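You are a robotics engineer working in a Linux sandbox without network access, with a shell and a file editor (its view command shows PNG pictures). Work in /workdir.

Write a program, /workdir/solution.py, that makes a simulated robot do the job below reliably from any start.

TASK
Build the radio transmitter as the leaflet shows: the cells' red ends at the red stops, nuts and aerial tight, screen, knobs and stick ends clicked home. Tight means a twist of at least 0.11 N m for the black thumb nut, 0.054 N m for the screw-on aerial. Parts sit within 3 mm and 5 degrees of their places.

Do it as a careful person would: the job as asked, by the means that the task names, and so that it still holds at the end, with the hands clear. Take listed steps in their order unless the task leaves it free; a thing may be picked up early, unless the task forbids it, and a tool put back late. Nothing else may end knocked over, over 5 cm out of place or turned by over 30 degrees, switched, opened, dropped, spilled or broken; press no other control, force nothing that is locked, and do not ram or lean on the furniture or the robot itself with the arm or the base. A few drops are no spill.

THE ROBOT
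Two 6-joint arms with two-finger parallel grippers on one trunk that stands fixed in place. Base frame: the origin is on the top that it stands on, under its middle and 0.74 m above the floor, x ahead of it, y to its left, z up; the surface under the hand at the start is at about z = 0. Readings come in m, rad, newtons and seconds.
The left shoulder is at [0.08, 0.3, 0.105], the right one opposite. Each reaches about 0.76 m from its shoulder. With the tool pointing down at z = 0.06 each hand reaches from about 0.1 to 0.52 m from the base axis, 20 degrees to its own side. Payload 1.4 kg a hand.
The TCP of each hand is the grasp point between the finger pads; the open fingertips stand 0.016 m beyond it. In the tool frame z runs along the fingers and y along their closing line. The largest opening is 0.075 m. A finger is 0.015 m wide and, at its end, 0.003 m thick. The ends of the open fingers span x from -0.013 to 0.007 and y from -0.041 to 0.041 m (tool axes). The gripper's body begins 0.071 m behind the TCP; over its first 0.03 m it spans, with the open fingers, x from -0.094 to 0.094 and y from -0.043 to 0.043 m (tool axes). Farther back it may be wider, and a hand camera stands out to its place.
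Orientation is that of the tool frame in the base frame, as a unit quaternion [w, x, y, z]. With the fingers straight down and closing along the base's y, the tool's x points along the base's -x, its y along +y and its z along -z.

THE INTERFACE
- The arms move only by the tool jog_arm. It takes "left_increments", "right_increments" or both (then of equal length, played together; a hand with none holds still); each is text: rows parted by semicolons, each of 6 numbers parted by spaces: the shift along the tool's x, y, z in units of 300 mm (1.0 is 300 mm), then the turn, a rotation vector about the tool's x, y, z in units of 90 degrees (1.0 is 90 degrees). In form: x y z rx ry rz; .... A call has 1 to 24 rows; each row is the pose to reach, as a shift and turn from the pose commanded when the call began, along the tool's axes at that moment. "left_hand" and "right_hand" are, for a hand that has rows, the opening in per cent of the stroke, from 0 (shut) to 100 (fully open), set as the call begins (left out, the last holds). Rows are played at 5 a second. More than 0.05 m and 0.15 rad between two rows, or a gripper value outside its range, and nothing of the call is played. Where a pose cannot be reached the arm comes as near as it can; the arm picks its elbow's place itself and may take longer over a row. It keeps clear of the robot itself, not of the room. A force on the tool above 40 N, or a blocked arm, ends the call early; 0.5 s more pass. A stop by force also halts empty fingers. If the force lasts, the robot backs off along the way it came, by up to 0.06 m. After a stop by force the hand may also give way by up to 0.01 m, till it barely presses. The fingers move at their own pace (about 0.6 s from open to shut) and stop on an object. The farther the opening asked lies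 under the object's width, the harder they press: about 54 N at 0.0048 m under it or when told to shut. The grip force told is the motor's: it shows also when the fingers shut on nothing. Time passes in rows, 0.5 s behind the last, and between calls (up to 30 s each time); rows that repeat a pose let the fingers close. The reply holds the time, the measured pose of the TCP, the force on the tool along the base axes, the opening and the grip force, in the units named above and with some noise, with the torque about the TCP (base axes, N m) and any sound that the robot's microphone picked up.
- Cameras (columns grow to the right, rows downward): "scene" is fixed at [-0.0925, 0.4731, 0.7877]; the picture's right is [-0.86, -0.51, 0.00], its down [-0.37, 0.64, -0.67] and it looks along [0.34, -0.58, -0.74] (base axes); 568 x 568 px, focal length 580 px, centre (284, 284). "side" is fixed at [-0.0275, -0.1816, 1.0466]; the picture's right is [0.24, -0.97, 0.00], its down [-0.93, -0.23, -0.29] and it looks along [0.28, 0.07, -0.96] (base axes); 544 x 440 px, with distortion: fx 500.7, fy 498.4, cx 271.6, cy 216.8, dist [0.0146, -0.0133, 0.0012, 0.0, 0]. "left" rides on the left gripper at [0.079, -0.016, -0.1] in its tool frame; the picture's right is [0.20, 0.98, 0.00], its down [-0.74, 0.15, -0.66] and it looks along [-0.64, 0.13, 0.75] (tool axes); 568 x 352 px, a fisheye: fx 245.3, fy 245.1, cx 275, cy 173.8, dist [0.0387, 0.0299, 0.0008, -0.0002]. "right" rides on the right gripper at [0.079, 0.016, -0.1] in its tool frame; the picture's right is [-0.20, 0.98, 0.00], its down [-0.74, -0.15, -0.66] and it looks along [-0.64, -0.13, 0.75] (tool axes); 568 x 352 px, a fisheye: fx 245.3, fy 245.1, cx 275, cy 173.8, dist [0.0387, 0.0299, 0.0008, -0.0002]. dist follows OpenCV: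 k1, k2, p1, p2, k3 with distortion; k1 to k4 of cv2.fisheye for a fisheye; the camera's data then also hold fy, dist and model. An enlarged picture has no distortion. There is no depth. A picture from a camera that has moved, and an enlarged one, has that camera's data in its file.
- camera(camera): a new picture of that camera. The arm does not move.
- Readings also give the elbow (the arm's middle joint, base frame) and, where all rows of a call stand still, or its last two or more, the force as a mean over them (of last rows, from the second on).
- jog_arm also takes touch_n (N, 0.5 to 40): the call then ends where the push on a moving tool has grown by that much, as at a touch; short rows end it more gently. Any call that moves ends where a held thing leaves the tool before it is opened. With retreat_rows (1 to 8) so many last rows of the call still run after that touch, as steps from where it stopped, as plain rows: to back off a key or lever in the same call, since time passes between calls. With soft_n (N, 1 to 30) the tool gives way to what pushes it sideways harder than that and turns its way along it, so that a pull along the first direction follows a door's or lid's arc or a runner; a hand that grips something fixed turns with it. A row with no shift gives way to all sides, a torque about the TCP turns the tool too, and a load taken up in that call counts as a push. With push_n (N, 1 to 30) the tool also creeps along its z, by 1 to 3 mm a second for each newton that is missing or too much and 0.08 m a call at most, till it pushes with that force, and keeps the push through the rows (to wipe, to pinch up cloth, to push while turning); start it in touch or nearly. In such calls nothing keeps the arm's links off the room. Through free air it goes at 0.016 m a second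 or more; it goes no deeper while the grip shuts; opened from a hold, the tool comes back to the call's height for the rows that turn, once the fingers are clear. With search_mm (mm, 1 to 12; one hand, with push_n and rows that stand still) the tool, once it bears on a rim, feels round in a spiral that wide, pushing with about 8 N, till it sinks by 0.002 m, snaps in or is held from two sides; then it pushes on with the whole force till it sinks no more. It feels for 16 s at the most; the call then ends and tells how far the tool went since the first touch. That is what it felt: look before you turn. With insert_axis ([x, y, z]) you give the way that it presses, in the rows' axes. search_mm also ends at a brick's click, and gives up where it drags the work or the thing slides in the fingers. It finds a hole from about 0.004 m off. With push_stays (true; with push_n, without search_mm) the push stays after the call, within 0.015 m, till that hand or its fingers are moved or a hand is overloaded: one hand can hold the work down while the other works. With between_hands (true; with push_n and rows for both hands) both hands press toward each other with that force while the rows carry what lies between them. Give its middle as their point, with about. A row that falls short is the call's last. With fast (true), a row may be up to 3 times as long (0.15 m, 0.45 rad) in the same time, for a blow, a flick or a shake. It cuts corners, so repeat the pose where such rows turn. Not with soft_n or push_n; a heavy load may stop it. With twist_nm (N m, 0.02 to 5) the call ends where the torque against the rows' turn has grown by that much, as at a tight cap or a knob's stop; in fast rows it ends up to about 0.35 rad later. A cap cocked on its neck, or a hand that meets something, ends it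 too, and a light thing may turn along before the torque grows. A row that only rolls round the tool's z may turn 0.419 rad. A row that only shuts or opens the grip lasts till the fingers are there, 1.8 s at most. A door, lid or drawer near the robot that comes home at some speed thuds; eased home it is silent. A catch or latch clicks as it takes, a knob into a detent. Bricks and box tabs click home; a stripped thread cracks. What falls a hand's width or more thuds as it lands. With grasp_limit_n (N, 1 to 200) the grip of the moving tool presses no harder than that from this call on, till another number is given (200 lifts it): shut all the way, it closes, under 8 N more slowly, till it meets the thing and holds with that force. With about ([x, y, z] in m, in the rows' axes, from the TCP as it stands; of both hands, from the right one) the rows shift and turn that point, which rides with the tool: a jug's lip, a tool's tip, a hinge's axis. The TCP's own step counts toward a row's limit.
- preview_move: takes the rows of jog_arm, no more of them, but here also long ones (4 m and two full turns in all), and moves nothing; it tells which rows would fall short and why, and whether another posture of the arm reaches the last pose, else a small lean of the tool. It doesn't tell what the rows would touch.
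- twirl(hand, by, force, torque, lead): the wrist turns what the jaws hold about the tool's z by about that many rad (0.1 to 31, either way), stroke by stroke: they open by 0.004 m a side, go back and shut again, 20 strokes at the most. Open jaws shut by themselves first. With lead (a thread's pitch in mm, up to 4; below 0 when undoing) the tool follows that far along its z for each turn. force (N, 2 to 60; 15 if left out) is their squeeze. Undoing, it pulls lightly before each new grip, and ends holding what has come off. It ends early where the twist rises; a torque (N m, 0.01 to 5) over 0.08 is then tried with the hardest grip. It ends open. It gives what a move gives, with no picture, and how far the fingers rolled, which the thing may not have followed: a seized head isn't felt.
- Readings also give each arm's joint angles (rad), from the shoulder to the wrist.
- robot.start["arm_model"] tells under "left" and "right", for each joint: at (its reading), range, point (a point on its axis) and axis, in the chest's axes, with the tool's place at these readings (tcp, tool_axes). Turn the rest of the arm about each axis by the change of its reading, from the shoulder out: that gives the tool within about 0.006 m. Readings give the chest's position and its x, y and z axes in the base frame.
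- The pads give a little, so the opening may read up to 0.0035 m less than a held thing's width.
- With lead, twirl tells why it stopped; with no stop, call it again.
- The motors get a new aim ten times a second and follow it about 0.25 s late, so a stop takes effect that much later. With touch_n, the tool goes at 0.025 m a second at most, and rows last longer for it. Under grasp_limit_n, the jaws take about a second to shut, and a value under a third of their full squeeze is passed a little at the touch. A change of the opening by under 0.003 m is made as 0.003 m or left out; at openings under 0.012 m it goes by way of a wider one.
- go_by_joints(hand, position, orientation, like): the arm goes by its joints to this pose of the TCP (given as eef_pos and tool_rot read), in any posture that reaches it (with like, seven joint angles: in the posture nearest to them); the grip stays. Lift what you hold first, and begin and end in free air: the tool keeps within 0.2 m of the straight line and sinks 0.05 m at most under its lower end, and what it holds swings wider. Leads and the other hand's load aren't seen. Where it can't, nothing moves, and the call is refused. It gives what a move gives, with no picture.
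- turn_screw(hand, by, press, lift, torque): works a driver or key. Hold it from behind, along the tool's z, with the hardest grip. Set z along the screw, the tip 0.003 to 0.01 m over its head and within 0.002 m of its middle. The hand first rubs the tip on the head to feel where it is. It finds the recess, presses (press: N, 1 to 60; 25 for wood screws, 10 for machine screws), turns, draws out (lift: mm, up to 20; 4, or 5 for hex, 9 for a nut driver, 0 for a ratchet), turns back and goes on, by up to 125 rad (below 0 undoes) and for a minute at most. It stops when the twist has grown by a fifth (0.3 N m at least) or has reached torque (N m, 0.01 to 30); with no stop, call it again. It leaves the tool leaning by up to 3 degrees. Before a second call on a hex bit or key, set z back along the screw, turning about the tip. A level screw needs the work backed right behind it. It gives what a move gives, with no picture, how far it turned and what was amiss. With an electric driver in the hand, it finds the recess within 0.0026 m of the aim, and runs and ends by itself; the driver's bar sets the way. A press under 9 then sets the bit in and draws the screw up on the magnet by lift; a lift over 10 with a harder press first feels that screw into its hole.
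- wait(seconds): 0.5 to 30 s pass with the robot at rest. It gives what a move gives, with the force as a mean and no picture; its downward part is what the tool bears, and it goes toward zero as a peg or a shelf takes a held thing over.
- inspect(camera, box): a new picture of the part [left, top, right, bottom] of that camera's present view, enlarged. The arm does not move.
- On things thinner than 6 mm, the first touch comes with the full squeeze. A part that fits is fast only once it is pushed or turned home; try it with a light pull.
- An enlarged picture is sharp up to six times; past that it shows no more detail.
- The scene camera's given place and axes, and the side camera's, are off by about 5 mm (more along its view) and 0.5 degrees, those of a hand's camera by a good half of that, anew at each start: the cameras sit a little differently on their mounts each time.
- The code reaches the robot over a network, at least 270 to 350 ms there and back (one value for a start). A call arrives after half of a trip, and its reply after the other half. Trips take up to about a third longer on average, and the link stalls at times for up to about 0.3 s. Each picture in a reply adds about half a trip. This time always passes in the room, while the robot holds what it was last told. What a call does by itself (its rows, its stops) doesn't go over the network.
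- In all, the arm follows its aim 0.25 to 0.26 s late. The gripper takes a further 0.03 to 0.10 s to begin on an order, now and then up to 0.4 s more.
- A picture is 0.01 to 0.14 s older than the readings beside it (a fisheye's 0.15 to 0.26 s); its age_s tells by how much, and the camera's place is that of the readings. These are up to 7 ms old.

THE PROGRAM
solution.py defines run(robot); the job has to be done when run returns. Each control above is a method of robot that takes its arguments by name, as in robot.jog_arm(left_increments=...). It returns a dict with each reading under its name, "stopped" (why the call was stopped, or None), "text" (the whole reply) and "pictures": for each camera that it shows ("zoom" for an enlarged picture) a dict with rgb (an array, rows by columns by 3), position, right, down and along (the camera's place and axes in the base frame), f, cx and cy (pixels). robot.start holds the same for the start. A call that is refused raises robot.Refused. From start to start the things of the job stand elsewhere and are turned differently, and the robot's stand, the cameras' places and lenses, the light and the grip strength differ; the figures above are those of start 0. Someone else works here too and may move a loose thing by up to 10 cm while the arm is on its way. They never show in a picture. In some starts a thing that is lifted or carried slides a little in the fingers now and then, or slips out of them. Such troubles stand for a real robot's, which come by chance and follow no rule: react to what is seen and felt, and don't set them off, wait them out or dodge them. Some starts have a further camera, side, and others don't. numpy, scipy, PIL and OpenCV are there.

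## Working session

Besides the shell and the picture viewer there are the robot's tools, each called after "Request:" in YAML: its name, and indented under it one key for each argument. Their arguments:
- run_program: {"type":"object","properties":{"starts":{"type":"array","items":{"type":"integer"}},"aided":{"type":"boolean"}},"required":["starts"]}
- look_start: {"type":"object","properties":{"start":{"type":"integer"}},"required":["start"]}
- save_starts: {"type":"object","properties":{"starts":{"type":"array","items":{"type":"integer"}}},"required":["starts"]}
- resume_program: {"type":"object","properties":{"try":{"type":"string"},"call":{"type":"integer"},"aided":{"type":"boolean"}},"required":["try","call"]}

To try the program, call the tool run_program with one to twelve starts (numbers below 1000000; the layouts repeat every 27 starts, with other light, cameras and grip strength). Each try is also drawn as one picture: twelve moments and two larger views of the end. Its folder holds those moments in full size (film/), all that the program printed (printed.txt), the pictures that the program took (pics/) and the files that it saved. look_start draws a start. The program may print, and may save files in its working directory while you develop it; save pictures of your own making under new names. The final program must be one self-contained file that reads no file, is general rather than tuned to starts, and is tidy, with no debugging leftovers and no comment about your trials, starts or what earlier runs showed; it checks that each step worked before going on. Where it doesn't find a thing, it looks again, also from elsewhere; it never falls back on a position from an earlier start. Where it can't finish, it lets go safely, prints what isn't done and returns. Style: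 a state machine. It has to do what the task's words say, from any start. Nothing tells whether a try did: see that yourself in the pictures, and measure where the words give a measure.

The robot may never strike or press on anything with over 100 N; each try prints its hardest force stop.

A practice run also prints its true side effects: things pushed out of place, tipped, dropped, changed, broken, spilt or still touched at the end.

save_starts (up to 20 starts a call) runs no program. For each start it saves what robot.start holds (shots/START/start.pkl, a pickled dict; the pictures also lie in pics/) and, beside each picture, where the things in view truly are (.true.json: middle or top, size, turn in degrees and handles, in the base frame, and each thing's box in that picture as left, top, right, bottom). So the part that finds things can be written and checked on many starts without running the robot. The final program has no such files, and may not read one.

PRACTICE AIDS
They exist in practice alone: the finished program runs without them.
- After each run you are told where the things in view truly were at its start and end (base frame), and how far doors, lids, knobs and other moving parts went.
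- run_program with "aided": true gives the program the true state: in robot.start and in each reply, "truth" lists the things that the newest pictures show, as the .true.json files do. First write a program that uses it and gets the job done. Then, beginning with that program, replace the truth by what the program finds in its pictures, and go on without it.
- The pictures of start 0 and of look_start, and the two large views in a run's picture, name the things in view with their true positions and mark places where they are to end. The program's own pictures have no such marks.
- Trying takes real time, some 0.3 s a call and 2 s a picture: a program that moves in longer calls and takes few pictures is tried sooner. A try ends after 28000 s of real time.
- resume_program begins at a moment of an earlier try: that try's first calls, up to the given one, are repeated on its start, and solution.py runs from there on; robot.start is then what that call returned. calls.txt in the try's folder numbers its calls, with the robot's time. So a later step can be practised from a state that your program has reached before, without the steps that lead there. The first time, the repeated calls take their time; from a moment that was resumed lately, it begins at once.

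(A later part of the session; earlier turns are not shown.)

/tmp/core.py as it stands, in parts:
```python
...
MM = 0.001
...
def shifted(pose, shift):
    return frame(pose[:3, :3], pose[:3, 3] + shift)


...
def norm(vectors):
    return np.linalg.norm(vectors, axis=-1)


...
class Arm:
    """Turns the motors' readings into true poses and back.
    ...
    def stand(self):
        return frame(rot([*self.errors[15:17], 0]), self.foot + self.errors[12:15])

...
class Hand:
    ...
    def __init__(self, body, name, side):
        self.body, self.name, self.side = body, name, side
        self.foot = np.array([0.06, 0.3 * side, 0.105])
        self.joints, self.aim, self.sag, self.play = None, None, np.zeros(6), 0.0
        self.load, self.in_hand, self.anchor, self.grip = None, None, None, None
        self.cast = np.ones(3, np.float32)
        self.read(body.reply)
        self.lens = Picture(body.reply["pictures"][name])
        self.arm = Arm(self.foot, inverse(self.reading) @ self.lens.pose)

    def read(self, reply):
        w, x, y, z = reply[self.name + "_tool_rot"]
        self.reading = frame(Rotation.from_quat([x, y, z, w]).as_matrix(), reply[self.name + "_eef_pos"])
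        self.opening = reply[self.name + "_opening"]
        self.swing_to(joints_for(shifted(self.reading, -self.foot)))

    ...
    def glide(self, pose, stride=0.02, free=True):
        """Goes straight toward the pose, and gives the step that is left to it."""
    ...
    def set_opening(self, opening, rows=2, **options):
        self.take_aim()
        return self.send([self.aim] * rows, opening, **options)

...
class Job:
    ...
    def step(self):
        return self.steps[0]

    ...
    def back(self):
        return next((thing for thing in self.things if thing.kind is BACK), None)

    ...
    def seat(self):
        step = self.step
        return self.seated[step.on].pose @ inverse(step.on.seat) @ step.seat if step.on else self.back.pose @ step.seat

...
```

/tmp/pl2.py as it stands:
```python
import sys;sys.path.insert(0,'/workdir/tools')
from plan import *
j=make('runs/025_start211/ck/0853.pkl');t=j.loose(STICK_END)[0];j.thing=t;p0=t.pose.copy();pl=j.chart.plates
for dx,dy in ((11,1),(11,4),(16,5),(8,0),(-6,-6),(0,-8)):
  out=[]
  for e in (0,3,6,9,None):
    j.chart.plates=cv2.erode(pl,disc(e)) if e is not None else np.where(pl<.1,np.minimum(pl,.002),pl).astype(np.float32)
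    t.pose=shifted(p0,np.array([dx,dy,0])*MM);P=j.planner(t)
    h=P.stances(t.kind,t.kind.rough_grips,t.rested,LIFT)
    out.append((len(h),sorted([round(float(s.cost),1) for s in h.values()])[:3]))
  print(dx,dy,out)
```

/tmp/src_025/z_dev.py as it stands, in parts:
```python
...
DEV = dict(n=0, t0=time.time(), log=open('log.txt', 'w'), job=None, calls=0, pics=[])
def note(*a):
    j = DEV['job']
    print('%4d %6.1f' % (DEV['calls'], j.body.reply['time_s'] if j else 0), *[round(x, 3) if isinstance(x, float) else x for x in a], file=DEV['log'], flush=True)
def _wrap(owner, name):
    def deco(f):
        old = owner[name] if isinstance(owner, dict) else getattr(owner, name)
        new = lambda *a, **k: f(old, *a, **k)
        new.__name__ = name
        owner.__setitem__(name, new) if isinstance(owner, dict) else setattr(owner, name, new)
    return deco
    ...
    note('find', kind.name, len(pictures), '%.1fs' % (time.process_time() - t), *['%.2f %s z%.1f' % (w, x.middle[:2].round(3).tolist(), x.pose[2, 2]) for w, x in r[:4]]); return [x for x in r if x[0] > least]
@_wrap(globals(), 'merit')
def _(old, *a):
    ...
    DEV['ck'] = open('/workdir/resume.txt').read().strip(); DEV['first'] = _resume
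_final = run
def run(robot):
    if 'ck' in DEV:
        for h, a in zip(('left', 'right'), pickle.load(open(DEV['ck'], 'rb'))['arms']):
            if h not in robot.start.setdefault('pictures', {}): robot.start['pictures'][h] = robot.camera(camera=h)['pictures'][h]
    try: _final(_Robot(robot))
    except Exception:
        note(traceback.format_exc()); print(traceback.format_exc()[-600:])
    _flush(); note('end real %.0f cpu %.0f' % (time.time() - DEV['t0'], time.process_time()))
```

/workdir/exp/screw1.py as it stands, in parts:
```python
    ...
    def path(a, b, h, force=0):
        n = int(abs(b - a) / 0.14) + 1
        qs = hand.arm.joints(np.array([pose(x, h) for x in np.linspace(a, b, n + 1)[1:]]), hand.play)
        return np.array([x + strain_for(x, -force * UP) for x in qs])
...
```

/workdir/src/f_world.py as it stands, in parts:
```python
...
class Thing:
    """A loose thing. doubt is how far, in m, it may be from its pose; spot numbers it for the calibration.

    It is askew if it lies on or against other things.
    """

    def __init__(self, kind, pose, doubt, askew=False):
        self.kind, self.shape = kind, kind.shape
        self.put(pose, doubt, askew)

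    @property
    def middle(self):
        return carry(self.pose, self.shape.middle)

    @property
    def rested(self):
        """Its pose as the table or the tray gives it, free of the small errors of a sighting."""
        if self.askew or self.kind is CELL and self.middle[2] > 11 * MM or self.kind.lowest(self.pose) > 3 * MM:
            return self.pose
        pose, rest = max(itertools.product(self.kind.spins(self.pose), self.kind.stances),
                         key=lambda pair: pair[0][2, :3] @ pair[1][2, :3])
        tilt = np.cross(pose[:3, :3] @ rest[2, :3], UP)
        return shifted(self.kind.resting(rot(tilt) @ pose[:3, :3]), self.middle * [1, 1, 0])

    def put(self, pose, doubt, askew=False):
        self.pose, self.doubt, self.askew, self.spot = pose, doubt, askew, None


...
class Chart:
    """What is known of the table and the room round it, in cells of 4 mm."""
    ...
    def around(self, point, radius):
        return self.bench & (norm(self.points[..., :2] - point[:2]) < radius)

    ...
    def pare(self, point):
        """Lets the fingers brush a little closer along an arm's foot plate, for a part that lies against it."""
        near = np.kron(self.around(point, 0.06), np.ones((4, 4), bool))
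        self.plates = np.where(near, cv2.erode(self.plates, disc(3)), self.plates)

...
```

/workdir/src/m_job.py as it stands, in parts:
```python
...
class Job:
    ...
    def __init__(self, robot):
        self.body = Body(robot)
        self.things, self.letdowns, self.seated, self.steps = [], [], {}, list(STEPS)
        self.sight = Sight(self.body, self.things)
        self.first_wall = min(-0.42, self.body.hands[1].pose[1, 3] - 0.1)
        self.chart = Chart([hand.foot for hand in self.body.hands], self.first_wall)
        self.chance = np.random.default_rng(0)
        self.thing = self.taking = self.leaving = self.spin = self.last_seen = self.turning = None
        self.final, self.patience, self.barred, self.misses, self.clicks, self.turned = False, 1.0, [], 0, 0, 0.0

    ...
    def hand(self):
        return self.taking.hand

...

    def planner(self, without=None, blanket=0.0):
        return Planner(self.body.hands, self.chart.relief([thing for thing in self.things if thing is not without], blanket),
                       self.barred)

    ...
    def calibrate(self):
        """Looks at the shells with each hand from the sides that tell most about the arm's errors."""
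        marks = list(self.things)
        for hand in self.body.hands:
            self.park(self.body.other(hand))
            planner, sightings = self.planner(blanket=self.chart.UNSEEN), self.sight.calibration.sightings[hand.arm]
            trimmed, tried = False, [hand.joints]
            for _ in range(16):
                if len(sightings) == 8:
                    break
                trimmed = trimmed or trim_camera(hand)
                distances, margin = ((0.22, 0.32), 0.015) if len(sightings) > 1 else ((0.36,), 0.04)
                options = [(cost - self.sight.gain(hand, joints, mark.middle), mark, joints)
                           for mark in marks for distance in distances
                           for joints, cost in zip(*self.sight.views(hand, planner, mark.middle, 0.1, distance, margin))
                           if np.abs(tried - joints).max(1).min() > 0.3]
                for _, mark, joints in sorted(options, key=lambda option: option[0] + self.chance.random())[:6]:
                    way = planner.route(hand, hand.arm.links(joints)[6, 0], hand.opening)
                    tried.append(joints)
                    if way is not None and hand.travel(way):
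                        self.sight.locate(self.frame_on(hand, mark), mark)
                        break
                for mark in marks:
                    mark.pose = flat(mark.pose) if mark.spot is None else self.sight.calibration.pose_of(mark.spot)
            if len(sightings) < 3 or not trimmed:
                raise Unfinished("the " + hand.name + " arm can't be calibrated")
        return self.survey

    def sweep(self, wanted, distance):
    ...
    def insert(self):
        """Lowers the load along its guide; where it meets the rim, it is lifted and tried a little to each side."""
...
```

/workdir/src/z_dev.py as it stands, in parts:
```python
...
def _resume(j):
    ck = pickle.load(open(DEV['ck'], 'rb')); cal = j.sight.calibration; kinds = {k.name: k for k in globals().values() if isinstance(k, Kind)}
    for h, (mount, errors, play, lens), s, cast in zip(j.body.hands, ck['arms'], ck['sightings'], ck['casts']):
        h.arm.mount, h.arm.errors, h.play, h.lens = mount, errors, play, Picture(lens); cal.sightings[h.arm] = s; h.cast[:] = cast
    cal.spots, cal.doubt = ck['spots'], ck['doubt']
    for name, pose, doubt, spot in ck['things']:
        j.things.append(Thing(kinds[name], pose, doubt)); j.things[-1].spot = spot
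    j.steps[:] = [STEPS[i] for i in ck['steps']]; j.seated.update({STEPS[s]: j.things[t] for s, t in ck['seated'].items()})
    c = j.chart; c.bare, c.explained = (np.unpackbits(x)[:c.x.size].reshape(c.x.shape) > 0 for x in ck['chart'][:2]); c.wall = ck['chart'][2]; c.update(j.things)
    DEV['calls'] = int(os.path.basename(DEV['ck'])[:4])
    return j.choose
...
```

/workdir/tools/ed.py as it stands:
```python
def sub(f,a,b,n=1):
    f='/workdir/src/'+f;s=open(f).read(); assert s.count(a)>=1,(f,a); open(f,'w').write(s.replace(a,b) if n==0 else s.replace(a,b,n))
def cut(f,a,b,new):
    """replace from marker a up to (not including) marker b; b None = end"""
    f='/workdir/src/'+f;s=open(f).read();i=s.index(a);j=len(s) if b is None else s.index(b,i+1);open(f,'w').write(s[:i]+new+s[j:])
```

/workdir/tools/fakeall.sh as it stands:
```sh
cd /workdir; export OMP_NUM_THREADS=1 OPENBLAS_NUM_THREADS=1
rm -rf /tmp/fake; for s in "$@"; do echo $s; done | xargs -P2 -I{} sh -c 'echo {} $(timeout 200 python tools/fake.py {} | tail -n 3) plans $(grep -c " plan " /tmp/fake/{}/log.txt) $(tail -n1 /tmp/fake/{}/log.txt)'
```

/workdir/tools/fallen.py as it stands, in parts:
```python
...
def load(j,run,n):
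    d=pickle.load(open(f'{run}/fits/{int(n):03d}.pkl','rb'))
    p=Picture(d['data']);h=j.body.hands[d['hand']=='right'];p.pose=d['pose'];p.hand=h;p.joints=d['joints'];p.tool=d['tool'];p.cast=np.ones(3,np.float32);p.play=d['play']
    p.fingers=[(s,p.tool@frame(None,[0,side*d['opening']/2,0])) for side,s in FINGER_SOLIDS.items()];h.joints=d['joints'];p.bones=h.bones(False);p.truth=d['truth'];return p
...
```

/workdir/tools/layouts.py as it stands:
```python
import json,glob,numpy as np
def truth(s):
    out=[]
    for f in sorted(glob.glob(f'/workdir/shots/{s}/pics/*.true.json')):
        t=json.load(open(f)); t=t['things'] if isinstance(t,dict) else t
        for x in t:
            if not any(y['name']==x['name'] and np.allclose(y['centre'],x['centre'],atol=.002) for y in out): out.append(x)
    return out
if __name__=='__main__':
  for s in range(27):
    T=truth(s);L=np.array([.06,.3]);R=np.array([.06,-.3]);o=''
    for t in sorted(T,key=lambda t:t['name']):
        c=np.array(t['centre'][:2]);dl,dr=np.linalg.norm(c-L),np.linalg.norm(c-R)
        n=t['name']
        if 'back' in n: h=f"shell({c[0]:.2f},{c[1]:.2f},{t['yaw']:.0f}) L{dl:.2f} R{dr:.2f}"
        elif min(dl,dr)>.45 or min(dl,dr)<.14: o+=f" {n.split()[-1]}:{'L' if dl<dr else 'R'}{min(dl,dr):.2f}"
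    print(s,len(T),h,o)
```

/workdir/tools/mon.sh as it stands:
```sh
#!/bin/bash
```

```bash
cd /workdir && export OMP_NUM_THREADS=1 OPENBLAS_NUM_THREADS=1 && PYTHONPATH=tools python - <<'E'
from ed import *
sub('f_world.py','''near = np.kron(self.around(point, 0.06), np.ones((4, 4), bool))''','''near = np.kron(norm((self.points - point)[..., :2]) < 0.06, np.ones((4, 4), bool))''')
sub('g_hand.py','''        self.foot = np.array([0.06, 0.3 * side, 0.105])
''','''        self.origin = np.array([0.06, 0.3 * side, 0.105])
''')
sub('g_hand.py','Arm(self.foot, ','Arm(self.origin, ')
sub('g_hand.py','shifted(self.reading, -self.foot)','shifted(self.reading, -self.origin)')
sub('g_hand.py','''    @property
    def pose(self):''','''    @property
    def foot(self):
        return self.arm.foot + self.arm.errors[12:15]

    @property
    def pose(self):''')
sub('m_job.py','''        self.first_wall = min(-0.42, self.body.hands[1].pose[1, 3] - 0.1)
        self.chart = Chart([hand.foot for hand in self.body.hands], self.first_wall)
''','''        self.first_wall = min(-0.42, self.body.hands[1].pose[1, 3] - 0.1)
        self.chart = self.blank_chart()
''')
sub('m_job.py','''        self.chart = Chart([hand.foot for hand in self.body.hands], self.first_wall)
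        return self.calibrate''','''        self.chart = self.blank_chart()
        return self.calibrate''')
sub('m_job.py','''arm can't be calibrated")
        return self.survey''','''arm can't be calibrated")
        self.chart = self.blank_chart()
        return self.survey''')
sub('m_job.py','''    def planner(self, without''','''    def blank_chart(self):
        return Chart([hand.foot for hand in self.body.hands], self.first_wall)

    def planner(self, without''')
E
grep -n "\.foot" src/*.py | grep -v "^src/e_arm" | cut -c1-170; sed -i 's/for h,a in zip(j.body.hands,ck\[.arms.\]): h.arm.mount,h.arm.errors=a\[:2\]/&\n        c=j.chart=j.blank_chart()/' tools/plan.py; sed -i 's/    c = j.chart; c.bare/    c = j.chart = j.blank_chart(); c.bare/' src/z_dev.py; cat src/[a-y]_*.py > /tmp/core.py; python - <<'E'
s=open('/tmp/pl2.py').read().replace("((11,1),(11,4),(16,5),(8,0),(-6,-6),(0,-8))","((0,0),(3,0),(5,1),(-3,0),(0,3))")
open('/tmp/pl2.py','w').write(s)
E
python /tmp/pl2.py;  python tools/plan.py runs/025_start189/ck/0827.pkl -v | cut -c1-300
```

```text
src/g_hand.py:35:        return self.arm.foot + self.arm.errors[12:15]
src/g_hand.py:82:        spare = 1.5 * MM * (unit((self.foot - pose[:3, 3]) * [1, 1, 0]) - UP)
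src/h_plan.py:43:        feet = [norm(body - hand.foot + 0.01 * UP).min(1) for hand in self.hands]
src/h_plan.py:99:                   if min(norm((stance.tool[:3, 3] - hand.foot)[:2]) for hand in self.hands) > 0.16 or stance.hand.reaches(stance.tool))
src/h_plan.py:106:        reach = np.array([norm(points - hand.foot[:2]) for hand in self.hands])
src/i_look.py:200:        eyes = cameras[:, :3, 3] + hand.foot
src/i_look.py:214:        for bone in (hand.foot * [1, 1, 0.4], hand.foot, POSTURE_ARMS[near] + hand.foot):
src/m_job.py:75:        return Chart([hand.foot for hand in self.body.hands], self.first_wall)
src/m_job.py:321:        hand = min(self.body.hands, key=lambda hand: abs(norm(thing.middle - hand.foot) - 0.3))
0 0 [(1, [3.4]), (2, [2.5, 3.4]), (6, [1.7, 1.8, 2.1]), (14, [1.6, 1.6, 1.8]), (37, [0.6, 1.2, 1.4])]
3 0 [(0, []), (2, [3.4, 4.9]), (7, [2.1, 2.3, 2.5]), (14, [1.6, 1.8, 1.8]), (35, [0.6, 1.2, 1.4])]
5 1 [(0, []), (2, [3.6, 5.1]), (7, [2.1, 2.3, 2.5]), (13, [1.5, 1.6, 1.7]), (32, [0.6, 1.2, 1.4])]
-3 0 [(2, [2.5, 3.5]), (2, [2.5, 2.9]), (9, [1.7, 1.8, 2.0]), (17, [1.2, 1.5, 1.6]), (43, [0.6, 1.2, 1.2])]
0 3 [(2, [2.9, 3.2]), (5, [2.1, 2.5, 2.5]), (12, [1.5, 1.6, 1.8]), (22, [1.2, 1.4, 1.6]), (38, [0.6, 1.2, 1.3])]
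025_start189 | hops 3 slow 0.9 | stick end@[ 0.16 -0.53] r70(0.1,0.1) l40(0.3,0.3) l0(0.0,0.1) | aerial@[ 0.39 -0.36] r45(0.5,0.5) r0(0.0,0.1)
```

```bash
cd /workdir && export OMP_NUM_THREADS=1 OPENBLAS_NUM_THREADS=1 && PYTHONPATH=tools python - <<'E'
from ed import *
sub('g_hand.py','return self.arm.foot + self.arm.errors[12:15]','return self.arm.stand()[:3, 3]')
sub('z_dev.py','''@_wrap(globals(), 'merit')''','''@_wrap(globals(), 'find_fallen')
def _(old, pictures, kind, *a):
    t = time.process_time(); r = old(pictures, kind, *a)
    note('fallen', kind.name, len(pictures), '%.1fs' % (time.process_time() - t), r[0], *([r[1].middle * 1e3, r[1].pose[:3, 2]] if r[1] else [])); return r
@_wrap(globals(), 'merit')''')
sub('z_dev.py','''_final = run''','''DEV['drops'] = eval(open('/workdir/drops.txt').read()).get(os.getcwd().split('start')[-1].split('/')[0], []) if os.path.exists('/workdir/drops.txt') else []
@_wrap(Job, 'study_seat')
def _(old, self):
    if self.step.kind.name in DEV['drops']:
        DEV['drops'].remove(self.step.kind.name); h = self.hand
        h.glide(shifted(h.pose, self.back.pose[:3, :3] @ np.array([-np.sign(self.step.seat[0, 3] + 1e-6) * 14, -16, 6]) * MM))
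        note('DELIBERATE DROP'); h.set_opening(h.opening + 0.012); h.set_opening(0, 4)
    return old(self)
_final = run''')
E
grep -n "getcwd\|chdir" tools/fake.py | head -3; cat src/[a-y]_*.py > /tmp/core.py; bash tools/build.sh src/z_dev.py; bash tools/fakeall.sh 0 1 19 22 2>&1 | cut -c1-200; cat runs/026_start25/log.txt | head -3; ls runs/026_start25
```

```text
3:n=int(sys.argv[1]);sys.path.insert(0,'/workdir');sys.path.insert(0,'/workdir/tools');os.makedirs(f'/tmp/fake/{n}',exist_ok=True);os.chdir(f'/tmp/fake/{n}')
2735 solution.py
1 Not done: board, screen, cell, cell, toggle, toggle, module, red gimbal, blue gimbal, face shell, thumb nut, thumb nut, knob, knob, stick end, stick end, aerial - the board is nowhere to be seen at 
0 Not done: board, screen, cell, cell, toggle, toggle, module, red gimbal, blue gimbal, face shell, thumb nut, thumb nut, knob, knob, stick end, stick end, aerial - the board is nowhere to be seen at 
19 Not done: board, screen, cell, cell, toggle, toggle, module, red gimbal, blue gimbal, face shell, thumb nut, thumb nut, knob, knob, stick end, stick end, aerial - the board is nowhere to be seen at
22 Not done: board, screen, cell, cell, toggle, toggle, module, red gimbal, blue gimbal, face shell, thumb nut, thumb nut, knob, knob, stick end, stick end, aerial - the board is nowhere to be seen at
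   0    0.0 == wake board pat 1.00 real 0 cpu 1 mem 161
   2    0.0    take_aim left sag [0. 0. 0. 0. 0. 0.]
   4    4.6    travel left 1 q [ 0.69 -0.11  1.61  1.4  -0.01 -0.  ] left [ 0.81  1.16  0.41 -0.38 -0.28  0.22]
calls.txt
chart042.png
ck
film
film.png
fits
log.txt
pics
printed.txt
solution.py
```

```bash
cd /workdir && cat tools/fake.py; head -20 /tmp/fake/0/log.txt | cut -c1-200; grep -n "== " /tmp/fake/0/log.txt | head
```

```text
"""a kinematic stand-in for the robot: no physics, blank pictures; vision is patched to agree"""
import sys,os,pickle,numpy as np
n=int(sys.argv[1]);sys.path.insert(0,'/workdir');sys.path.insert(0,'/workdir/tools');os.makedirs(f'/tmp/fake/{n}',exist_ok=True);os.chdir(f'/tmp/fake/{n}')
import solution as S
from solution import *
from layouts import truth
class Fake:
    class Refused(Exception): pass
    def __init__(s,n):
        s.start=pickle.load(open(f'/workdir/shots/{n}/start.pkl','rb'));s.start['truth']=truth(n);s.r=dict(s.start);s.r['text']='';s.r['stopped']=None
    def jog_arm(s,**k):
        r=s.r=dict(s.r,stopped='torque' if 'twist_nm' in k and rng.random()<.6 else None,text='heard: snap' if DEV['state'][0]=='push' else '')
        for h in('left','right'):
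            if h+'_increments' not in k: continue
            q=r[h+'_tool_rot'];A=S.frame(S.Rotation.from_quat(list(q[1:])+[q[0]]).as_matrix(),r[h+'_eef_pos']);P=A
            rows=k[h+'_increments'].split(';');assert len(rows)<=24
            for row in rows:
                v=np.array(row.split(),float);N=A@S.frame(S.rot(v[3:]*np.pi/2),v[:3]*.3);d=S.gap(N,P);P=N
                if S.norm(d[:3])>.05 or S.norm(d[3:])>(.45 if k.get('fast') else .15): raise s.Refused(str(d))
            q=S.Rotation.from_matrix(P[:3,:3]).as_quat();r[h+'_tool_rot']=[q[3],*q[:3]];r[h+'_eef_pos']=list(P[:3,3]);r['time_s']+=.2*len(rows)+.8
            if h+'_hand' in k: r[h+'_opening']=k[h+'_hand']*.00075 or S.DEV['job'].taking.grip.width-.001
        return r
    def preview_move(s,**k):
        j=S.DEV['job'];name=list(k)[0].split('_')[0];h=[x for x in j.body.hands if x.name==name][0];v=np.array(list(k.values())[0].split(';')[-1].split(),float)
        T=h.reading@S.frame(S.rot(v[3:]*np.pi/2),v[:3]*.3);fr=np.array([[shifted(f[0],h.foot)] for f in chain(joints_for(shifted(T,-h.foot)))])
        room=j.planner().elbow_room(fr,carry(T,np.vstack([HAND_BODY.at(h.opening),FINGER_ENDS.at(h.opening)]))[None])[0]
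        if room<-.003: S.note('BARRED',room)
        return {'text':'no clear posture' if room<-.003 else 'ok'}
    def go_by_joints(s,**k): return s.r
    def twirl(s,**k): s.r=dict(s.r,stopped='tight');return s.r
    def camera(s,camera): return s.start
    def inspect(s,camera,box):
        assert 0<=box[0]<box[2]<=568 and 0<=box[1]<box[3]<=352,box
        f=245*568/(box[2]-box[0]);c=np.array([box[0]+box[2],box[1]+box[3]])/2-[275,174]
        return {'pictures':{'zoom':dict(s.start['pictures'][camera],rgb=np.zeros((568,568,3),np.uint8),model=None,dist=None,f=f,fy=f,cx=284-c[0]*f/245,cy=284-c[1]*f/245)}}
def init(self,picture,shape,pose,*a,**k):
    self.picture,self.pose,self.score,self.count,self.weight,self.picture_pose=picture,pose,.8,100,np.diag([1e7]*3+[1e5]*3),picture.pose;picture.drawn[id(shape)]=shape,self
T=[]
for t in truth(n):
    m=t['name'];k=[v for w,v in(('back',BACK),('face',FACE),('board',BOARD),('screen',SCREEN),('cell',CELL),('toggle',TOGGLE),('module',MODULE),('red',RED_GIMBAL),('blue',BLUE_GIMBAL),('nut',NUT),('knob',KNOB),('stick end',STICK_END)) if w in m][0]
    T.append(Thing(k,frame(rot_z(t['yaw']*DEG)@rot_y(np.pi/2),t['centre']) if k is CELL else frame(rot_z(t['yaw']*DEG),t['centre'][:2]+[0])@k.stances[k is STICK_END],.004))
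rng=np.random.default_rng(n);WALL=min([t.middle[1]-.09 for t in T]+[-.43]);FOOT=max([t.middle[0]+t.kind.size*.4+.02 for t in T if abs(t.middle[1])<.2]+[.48])
for k in KINDS:
    while k is not TRAY and sum(t.kind is k for t in T)<k.count:
        p=rng.uniform([.1,WALL+.08],[.46,.1]);t=Thing(k,frame(rot_z(rng.uniform(0,7)),[*p,0])@k.stances[k in(STICK_END,AERIAL)],.004)
        if all(norm(t.middle-o.middle)>.03+(o.kind.size+k.size)*.45 for o in T) and .12<norm(p-[.06,-.3])<.5: T.append(t)
def tones(p):
    if not hasattr(p,'labels'):
        q=p.on_level(np.stack(np.meshgrid(*(np.arange(2,s,4) for s in p.size)),2),0);x,y=q[...,0],q[...,1]
        tab=(y>WALL)&(x>-.05)&(x<.72)&~((x>FOOT)&(abs(y)<.2));p.labels=np.where(robot_in(p)[1],0,cv2.resize(np.where(tab,1,9).astype(np.uint8),tuple(p.size),interpolation=0)).astype(np.uint8)
    return p.labels
S.Fit.__init__=init;S.slide=lambda picture,shape,pose,*a:(pose,1);S._flush=lambda:0;S.tones_of=tones;S.merit=lambda *a:.8
S.find=lambda pictures,kind,known,*a:[(.9,t) for t in T if t.kind is kind and t not in known]
S.by_grooves=lambda p,x:x;S.lead_for=lambda x:0*x;S.strain_for=lambda q,f:0*q
S.run(Fake(n))
j=DEV['job']
if j.steps and j.thing:
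    st=j.steps[0];P=j.planner(j.thing);k=st.kind;t=j.thing;seat=shifted(j.seat,st.short*UP)
    print('at',t.middle[:2].round(2),'z%.1f'%t.pose[2,2],'here',len(P.stances(k,k.grips,t.rested,LIFT)),'rough',k.rough_grips and len(P.stances(k,k.rough_grips,t.rested,LIFT)),'seat',seat[:2,3].round(2),
      [(h.name[0],g.lean) for h,g in P.stances(k,k.grips,seat,st.rise+.025,most_lean=DEG if st.push or st.twist else 25*DEG)],'spots',len(P.free_spots(k.size/2+.008,9)))
   0    0.0 == wake board pat 1.00 real 0 cpu 1 mem 156
   2    0.0    take_aim left sag [0. 0. 0. 0. 0. 0.]
   4    2.2    travel left 1 q [ 0.7 -0.1  1.6  1.4  0.   0. ] left [ 0.  0. -0. -0.  0.  0.]
   4    2.2    take_aim right sag [0. 0. 0. 0. 0. 0.]
   6    3.8    travel right 1 q [-0.1 -0.1  1.6  1.4 -0.  -0. ] left [ 0.  0.  0. -0. -0. -0.]
   8    3.8 == calibrate board pat 1.00 real 0 cpu 1 mem 198
   9    3.8 trim left 0.8 [0. 0. 0. 0. 0. 0.]
  10    7.6    travel left 1 q [-0.88  0.21  1.2   1.33  0.15 -1.45] left [ 0.  0. -0. -0.  0. -0.]
  11    7.6  pic 2 locate back shell True 0.8 100 moved [-0.  0.  0. -0.  0. -0.] z 0.0 tilt 0.00
  13   14.4    travel left 1 q [-0.76 -0.5   2.13  0.5  -0.13  1.87] left [ 0.  0. -0. -0.  0. -0.]
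  14   14.4  pic 3 locate face shell True 0.8 100 moved [ 0.  0. -0.  0. -0. -0.] z -0.0 tilt 0.00
  15   17.2    travel left 1 q [-1.29 -0.17  2.27  1.29 -0.78  1.46] left [ 0.  0.  0.  0.  0. -0.]
  16   17.2  pic 4 locate face shell True 0.8 100 moved [ 0.  0. -0.  0.  0.  0.] z -0.0 tilt 0.00
  18   26.0    travel left 3 q [ 0.31 -0.18  2.03  1.41  0.84 -0.84] left [ 0.  0. -0.  0.  0. -0.]
  19   26.0  pic 5 locate back shell True 0.8 100 moved [ 0.  0.  0. -0. -0. -0.] z 0.0 tilt 0.00
  20   28.6    travel left 1 q [-0.56  0.58  0.82  1.25  0.1  -1.35] left [ 0. -0. -0. -0.  0. -0.]
  21   28.6  pic 6 locate face shell True 0.8 100 moved [ 0. -0. -0. -0.  0.  0.] z -0.0 tilt 0.00
  22   30.8    travel left 1 q [-0.22 -0.3   2.07  0.27  0.45 -1.49] left [ 0.  0. -0. -0.  0. -0.]
  23   30.8  pic 7 locate face shell True 0.8 100 moved [ 0. -0. -0.  0. -0. -0.] z -0.0 tilt 0.00
  24   34.0    travel left 1 q [-1.23 -0.53  1.79  1.43 -0.01 -0.94] left [ 0.  0.  0. -0.  0. -0.]
1:   0    0.0 == wake board pat 1.00 real 0 cpu 1 mem 156
6:   8    3.8 == calibrate board pat 1.00 real 0 cpu 1 mem 198
42:  49   88.0 == survey board pat 1.00 real 4 cpu 5 mem 224
80: 122  196.8 == choose board pat 1.00 real 9 cpu 10 mem 273
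82: 122  196.8 == approach board pat 0.97 real 9 cpu 10 mem 273
85: 127  202.4 == search board pat 0.97 real 9 cpu 10 mem 273
89: 131  208.6 == choose board pat 0.97 real 10 cpu 11 mem 273
91: 131  208.6 == approach board pat 0.95 real 10 cpu 11 mem 273
94: 136  214.8 == search board pat 0.95 real 10 cpu 11 mem 273
98: 141  224.0 == choose board pat 0.95 real 10 cpu 11 mem 273
```

```bash
cd /workdir && sed -i 's/picture,pose,.8,100,/picture,pose,.8,200,/' tools/fake.py && bash tools/fakeall.sh 0 1 19 22 2>&1 | cut -c1-250; python - <<'E'
import sys;sys.path.insert(0,'/workdir/tools')
E
```

```text
1 plans 25 872 1311.6 end real 22 cpu 23
0 plans 27 1158 1762.0 end real 28 cpu 29
19 plans 29 1045 1589.0 end real 30 cpu 31
22 plans 31 1071 1711.6 end real 30 cpu 31
```

```bash
cd /workdir && cat tools/mon.sh; ps aux | grep mon.sh | head -3; df -h /workdir | tail -1; free -m; nproc
```

```text
#!/bin/bash
agent     9702  0.0  0.0   5392  3464 ?        S    02:01   0:00 bash tools/mon.sh
agent    13397  0.0  0.0   4320  2624 ?        S    05:11   0:00 grep mon.sh
/dev/vda        252G   15G   68G  18% /
               total        used        free      shared  buff/cache   available
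Mem:            3984         386        2422          13        1425        3597
Swap:              0           0           0
2
```

```bash
cd /workdir && export OMP_NUM_THREADS=1 OPENBLAS_NUM_THREADS=1 && PYTHONPATH=tools python - <<'E'
from ed import *
from layouts import truth
import pickle,glob
d=pickle.load(open(sorted(glob.glob('runs/025_start214/fits/*.pkl'))[3],'rb'));print([(t['name'],t['centre'],t['yaw']) for t in d['truth'][:2]])
print([(t['name'],t['centre'],t['yaw']) for t in truth(25)[:2]])
drops={218:['thumb nut'],229:['knob'],231:['aerial'],224:['toggle'],226:['stick end']}
open('drops.txt','w').write(repr([([t['centre'][:2] for t in truth(n%27)[:2]],v) for n,v in drops.items()]))
cut('z_dev.py',"DEV['drops'] = eval(","@_wrap(Job, 'study_seat')","DEV['drops'] = []\n")
sub('z_dev.py',"def run(robot):\n","""def run(robot):
    if os.path.exists('/workdir/drops.txt') and robot.start.get('truth'):
        for places, kinds in eval(open('/workdir/drops.txt').read()):
            if all(min(norm(np.array(t['centre'][:2]) - p) for t in robot.start['truth'] if 'shell' in t['name']) < .004 for p in places): DEV['drops'] = kinds
    note('cwd', os.getcwd(), DEV['drops'])
""")
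E
cat drops.txt; grep -n "drops" src/z_dev.py | cut -c1-120; bash tools/build.sh src/z_dev.py; bash tools/fakeall.sh 2 | cut -c1-200; head -1 /tmp/fake/2/log.txt; grep -A12 DELIB /tmp/fake/2/log.txt | cut -c1-150
```

```text
[('transmitter back shell', [0.257, -0.135, 0.026], 107.0), ('transmitter face shell', [0.429, 0.068, 0.019], -90.0)]
[('transmitter back shell', [0.257, -0.135, 0.026], 107.0), ('transmitter face shell', [0.429, 0.068, 0.019], -90.0)]
[([[0.24, -0.08], [0.352, 0.165]], ['thumb nut']), ([[0.202, -0.159], [0.42, -0.079]], ['knob']), ([[0.187, 0.13], [0.419, 0.337]], ['aerial']), ([[0.233, 0.154], [0.407, 0.366]], ['toggle']), ([[0.291, 0.053], [0.372, 0.324]], ['stick end'])]165:DEV['drops'] = []
168:    if self.step.kind.name in DEV['drops']:
169:        DEV['drops'].remove(self.step.kind.name); h = self.hand
175:    if os.path.exists('/workdir/drops.txt') and robot.start.get('truth'):
176:        for places, kinds in eval(open('/workdir/drops.txt').read()):
177:            if all(min(norm(np.array(t['centre'][:2]) - p) for t in robot.start['truth'] if 'shell' in t['name']) < 
178:    note('cwd', os.getcwd(), DEV['drops'])
2739 solution.py
2 plans 26 970 1504.0 end real 27 cpu 28
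   0    0.0 cwd /tmp/fake/2 ['thumb nut']
 435  584.0 DELIBERATE DROP
 437  586.8    jog_arm right {'right_hand': 0.0} F [0.1, 0.4, -0.3] T -0.03 op 0.021 0.1  
 438  586.8  pic 117 load thumb nut True 0.8 off [ 0.  0.  0.  0. -0. -0.] 
 438  586.8  pic 117 locate face shell True 0.8 200 moved [0. 0. 0. 0. 0. 0.] z 18.2 tilt 0.00
 438  586.8    guide back shell 0.8 200 [0. 0. 0. 0. 0. 0.]
 438  586.8 == align thumb nut pat 0.97 real 19 cpu 20 mem 268
 439  588.2    glide [-17.8   12.32  -4.05] left [-0. -0.  0.  0.  0.  0.]
 440  589.2    glide [-0.   -0.   -9.45] left [-0. -0.  0.  0.  0.  0.]
 441  589.2  pic 118 load thumb nut True 0.8 off [0. 0. 0. 0. 0. 0.] 
 441  589.2  pic 118 locate face shell True 0.8 200 moved [-0.  0.  0.  0.  0.  0.] z 18.2 tilt 0.00
 441  589.2    guide back shell 0.8 200 [0. 0. 0. 0. 0. 0.]
 441  589.2 == insert thumb nut pat 0.97 real 19 cpu 20 mem 268
 442  590.6    glide [-0. -0. -5.] left [-0. -0.  0.  0.  0.  0.]
```

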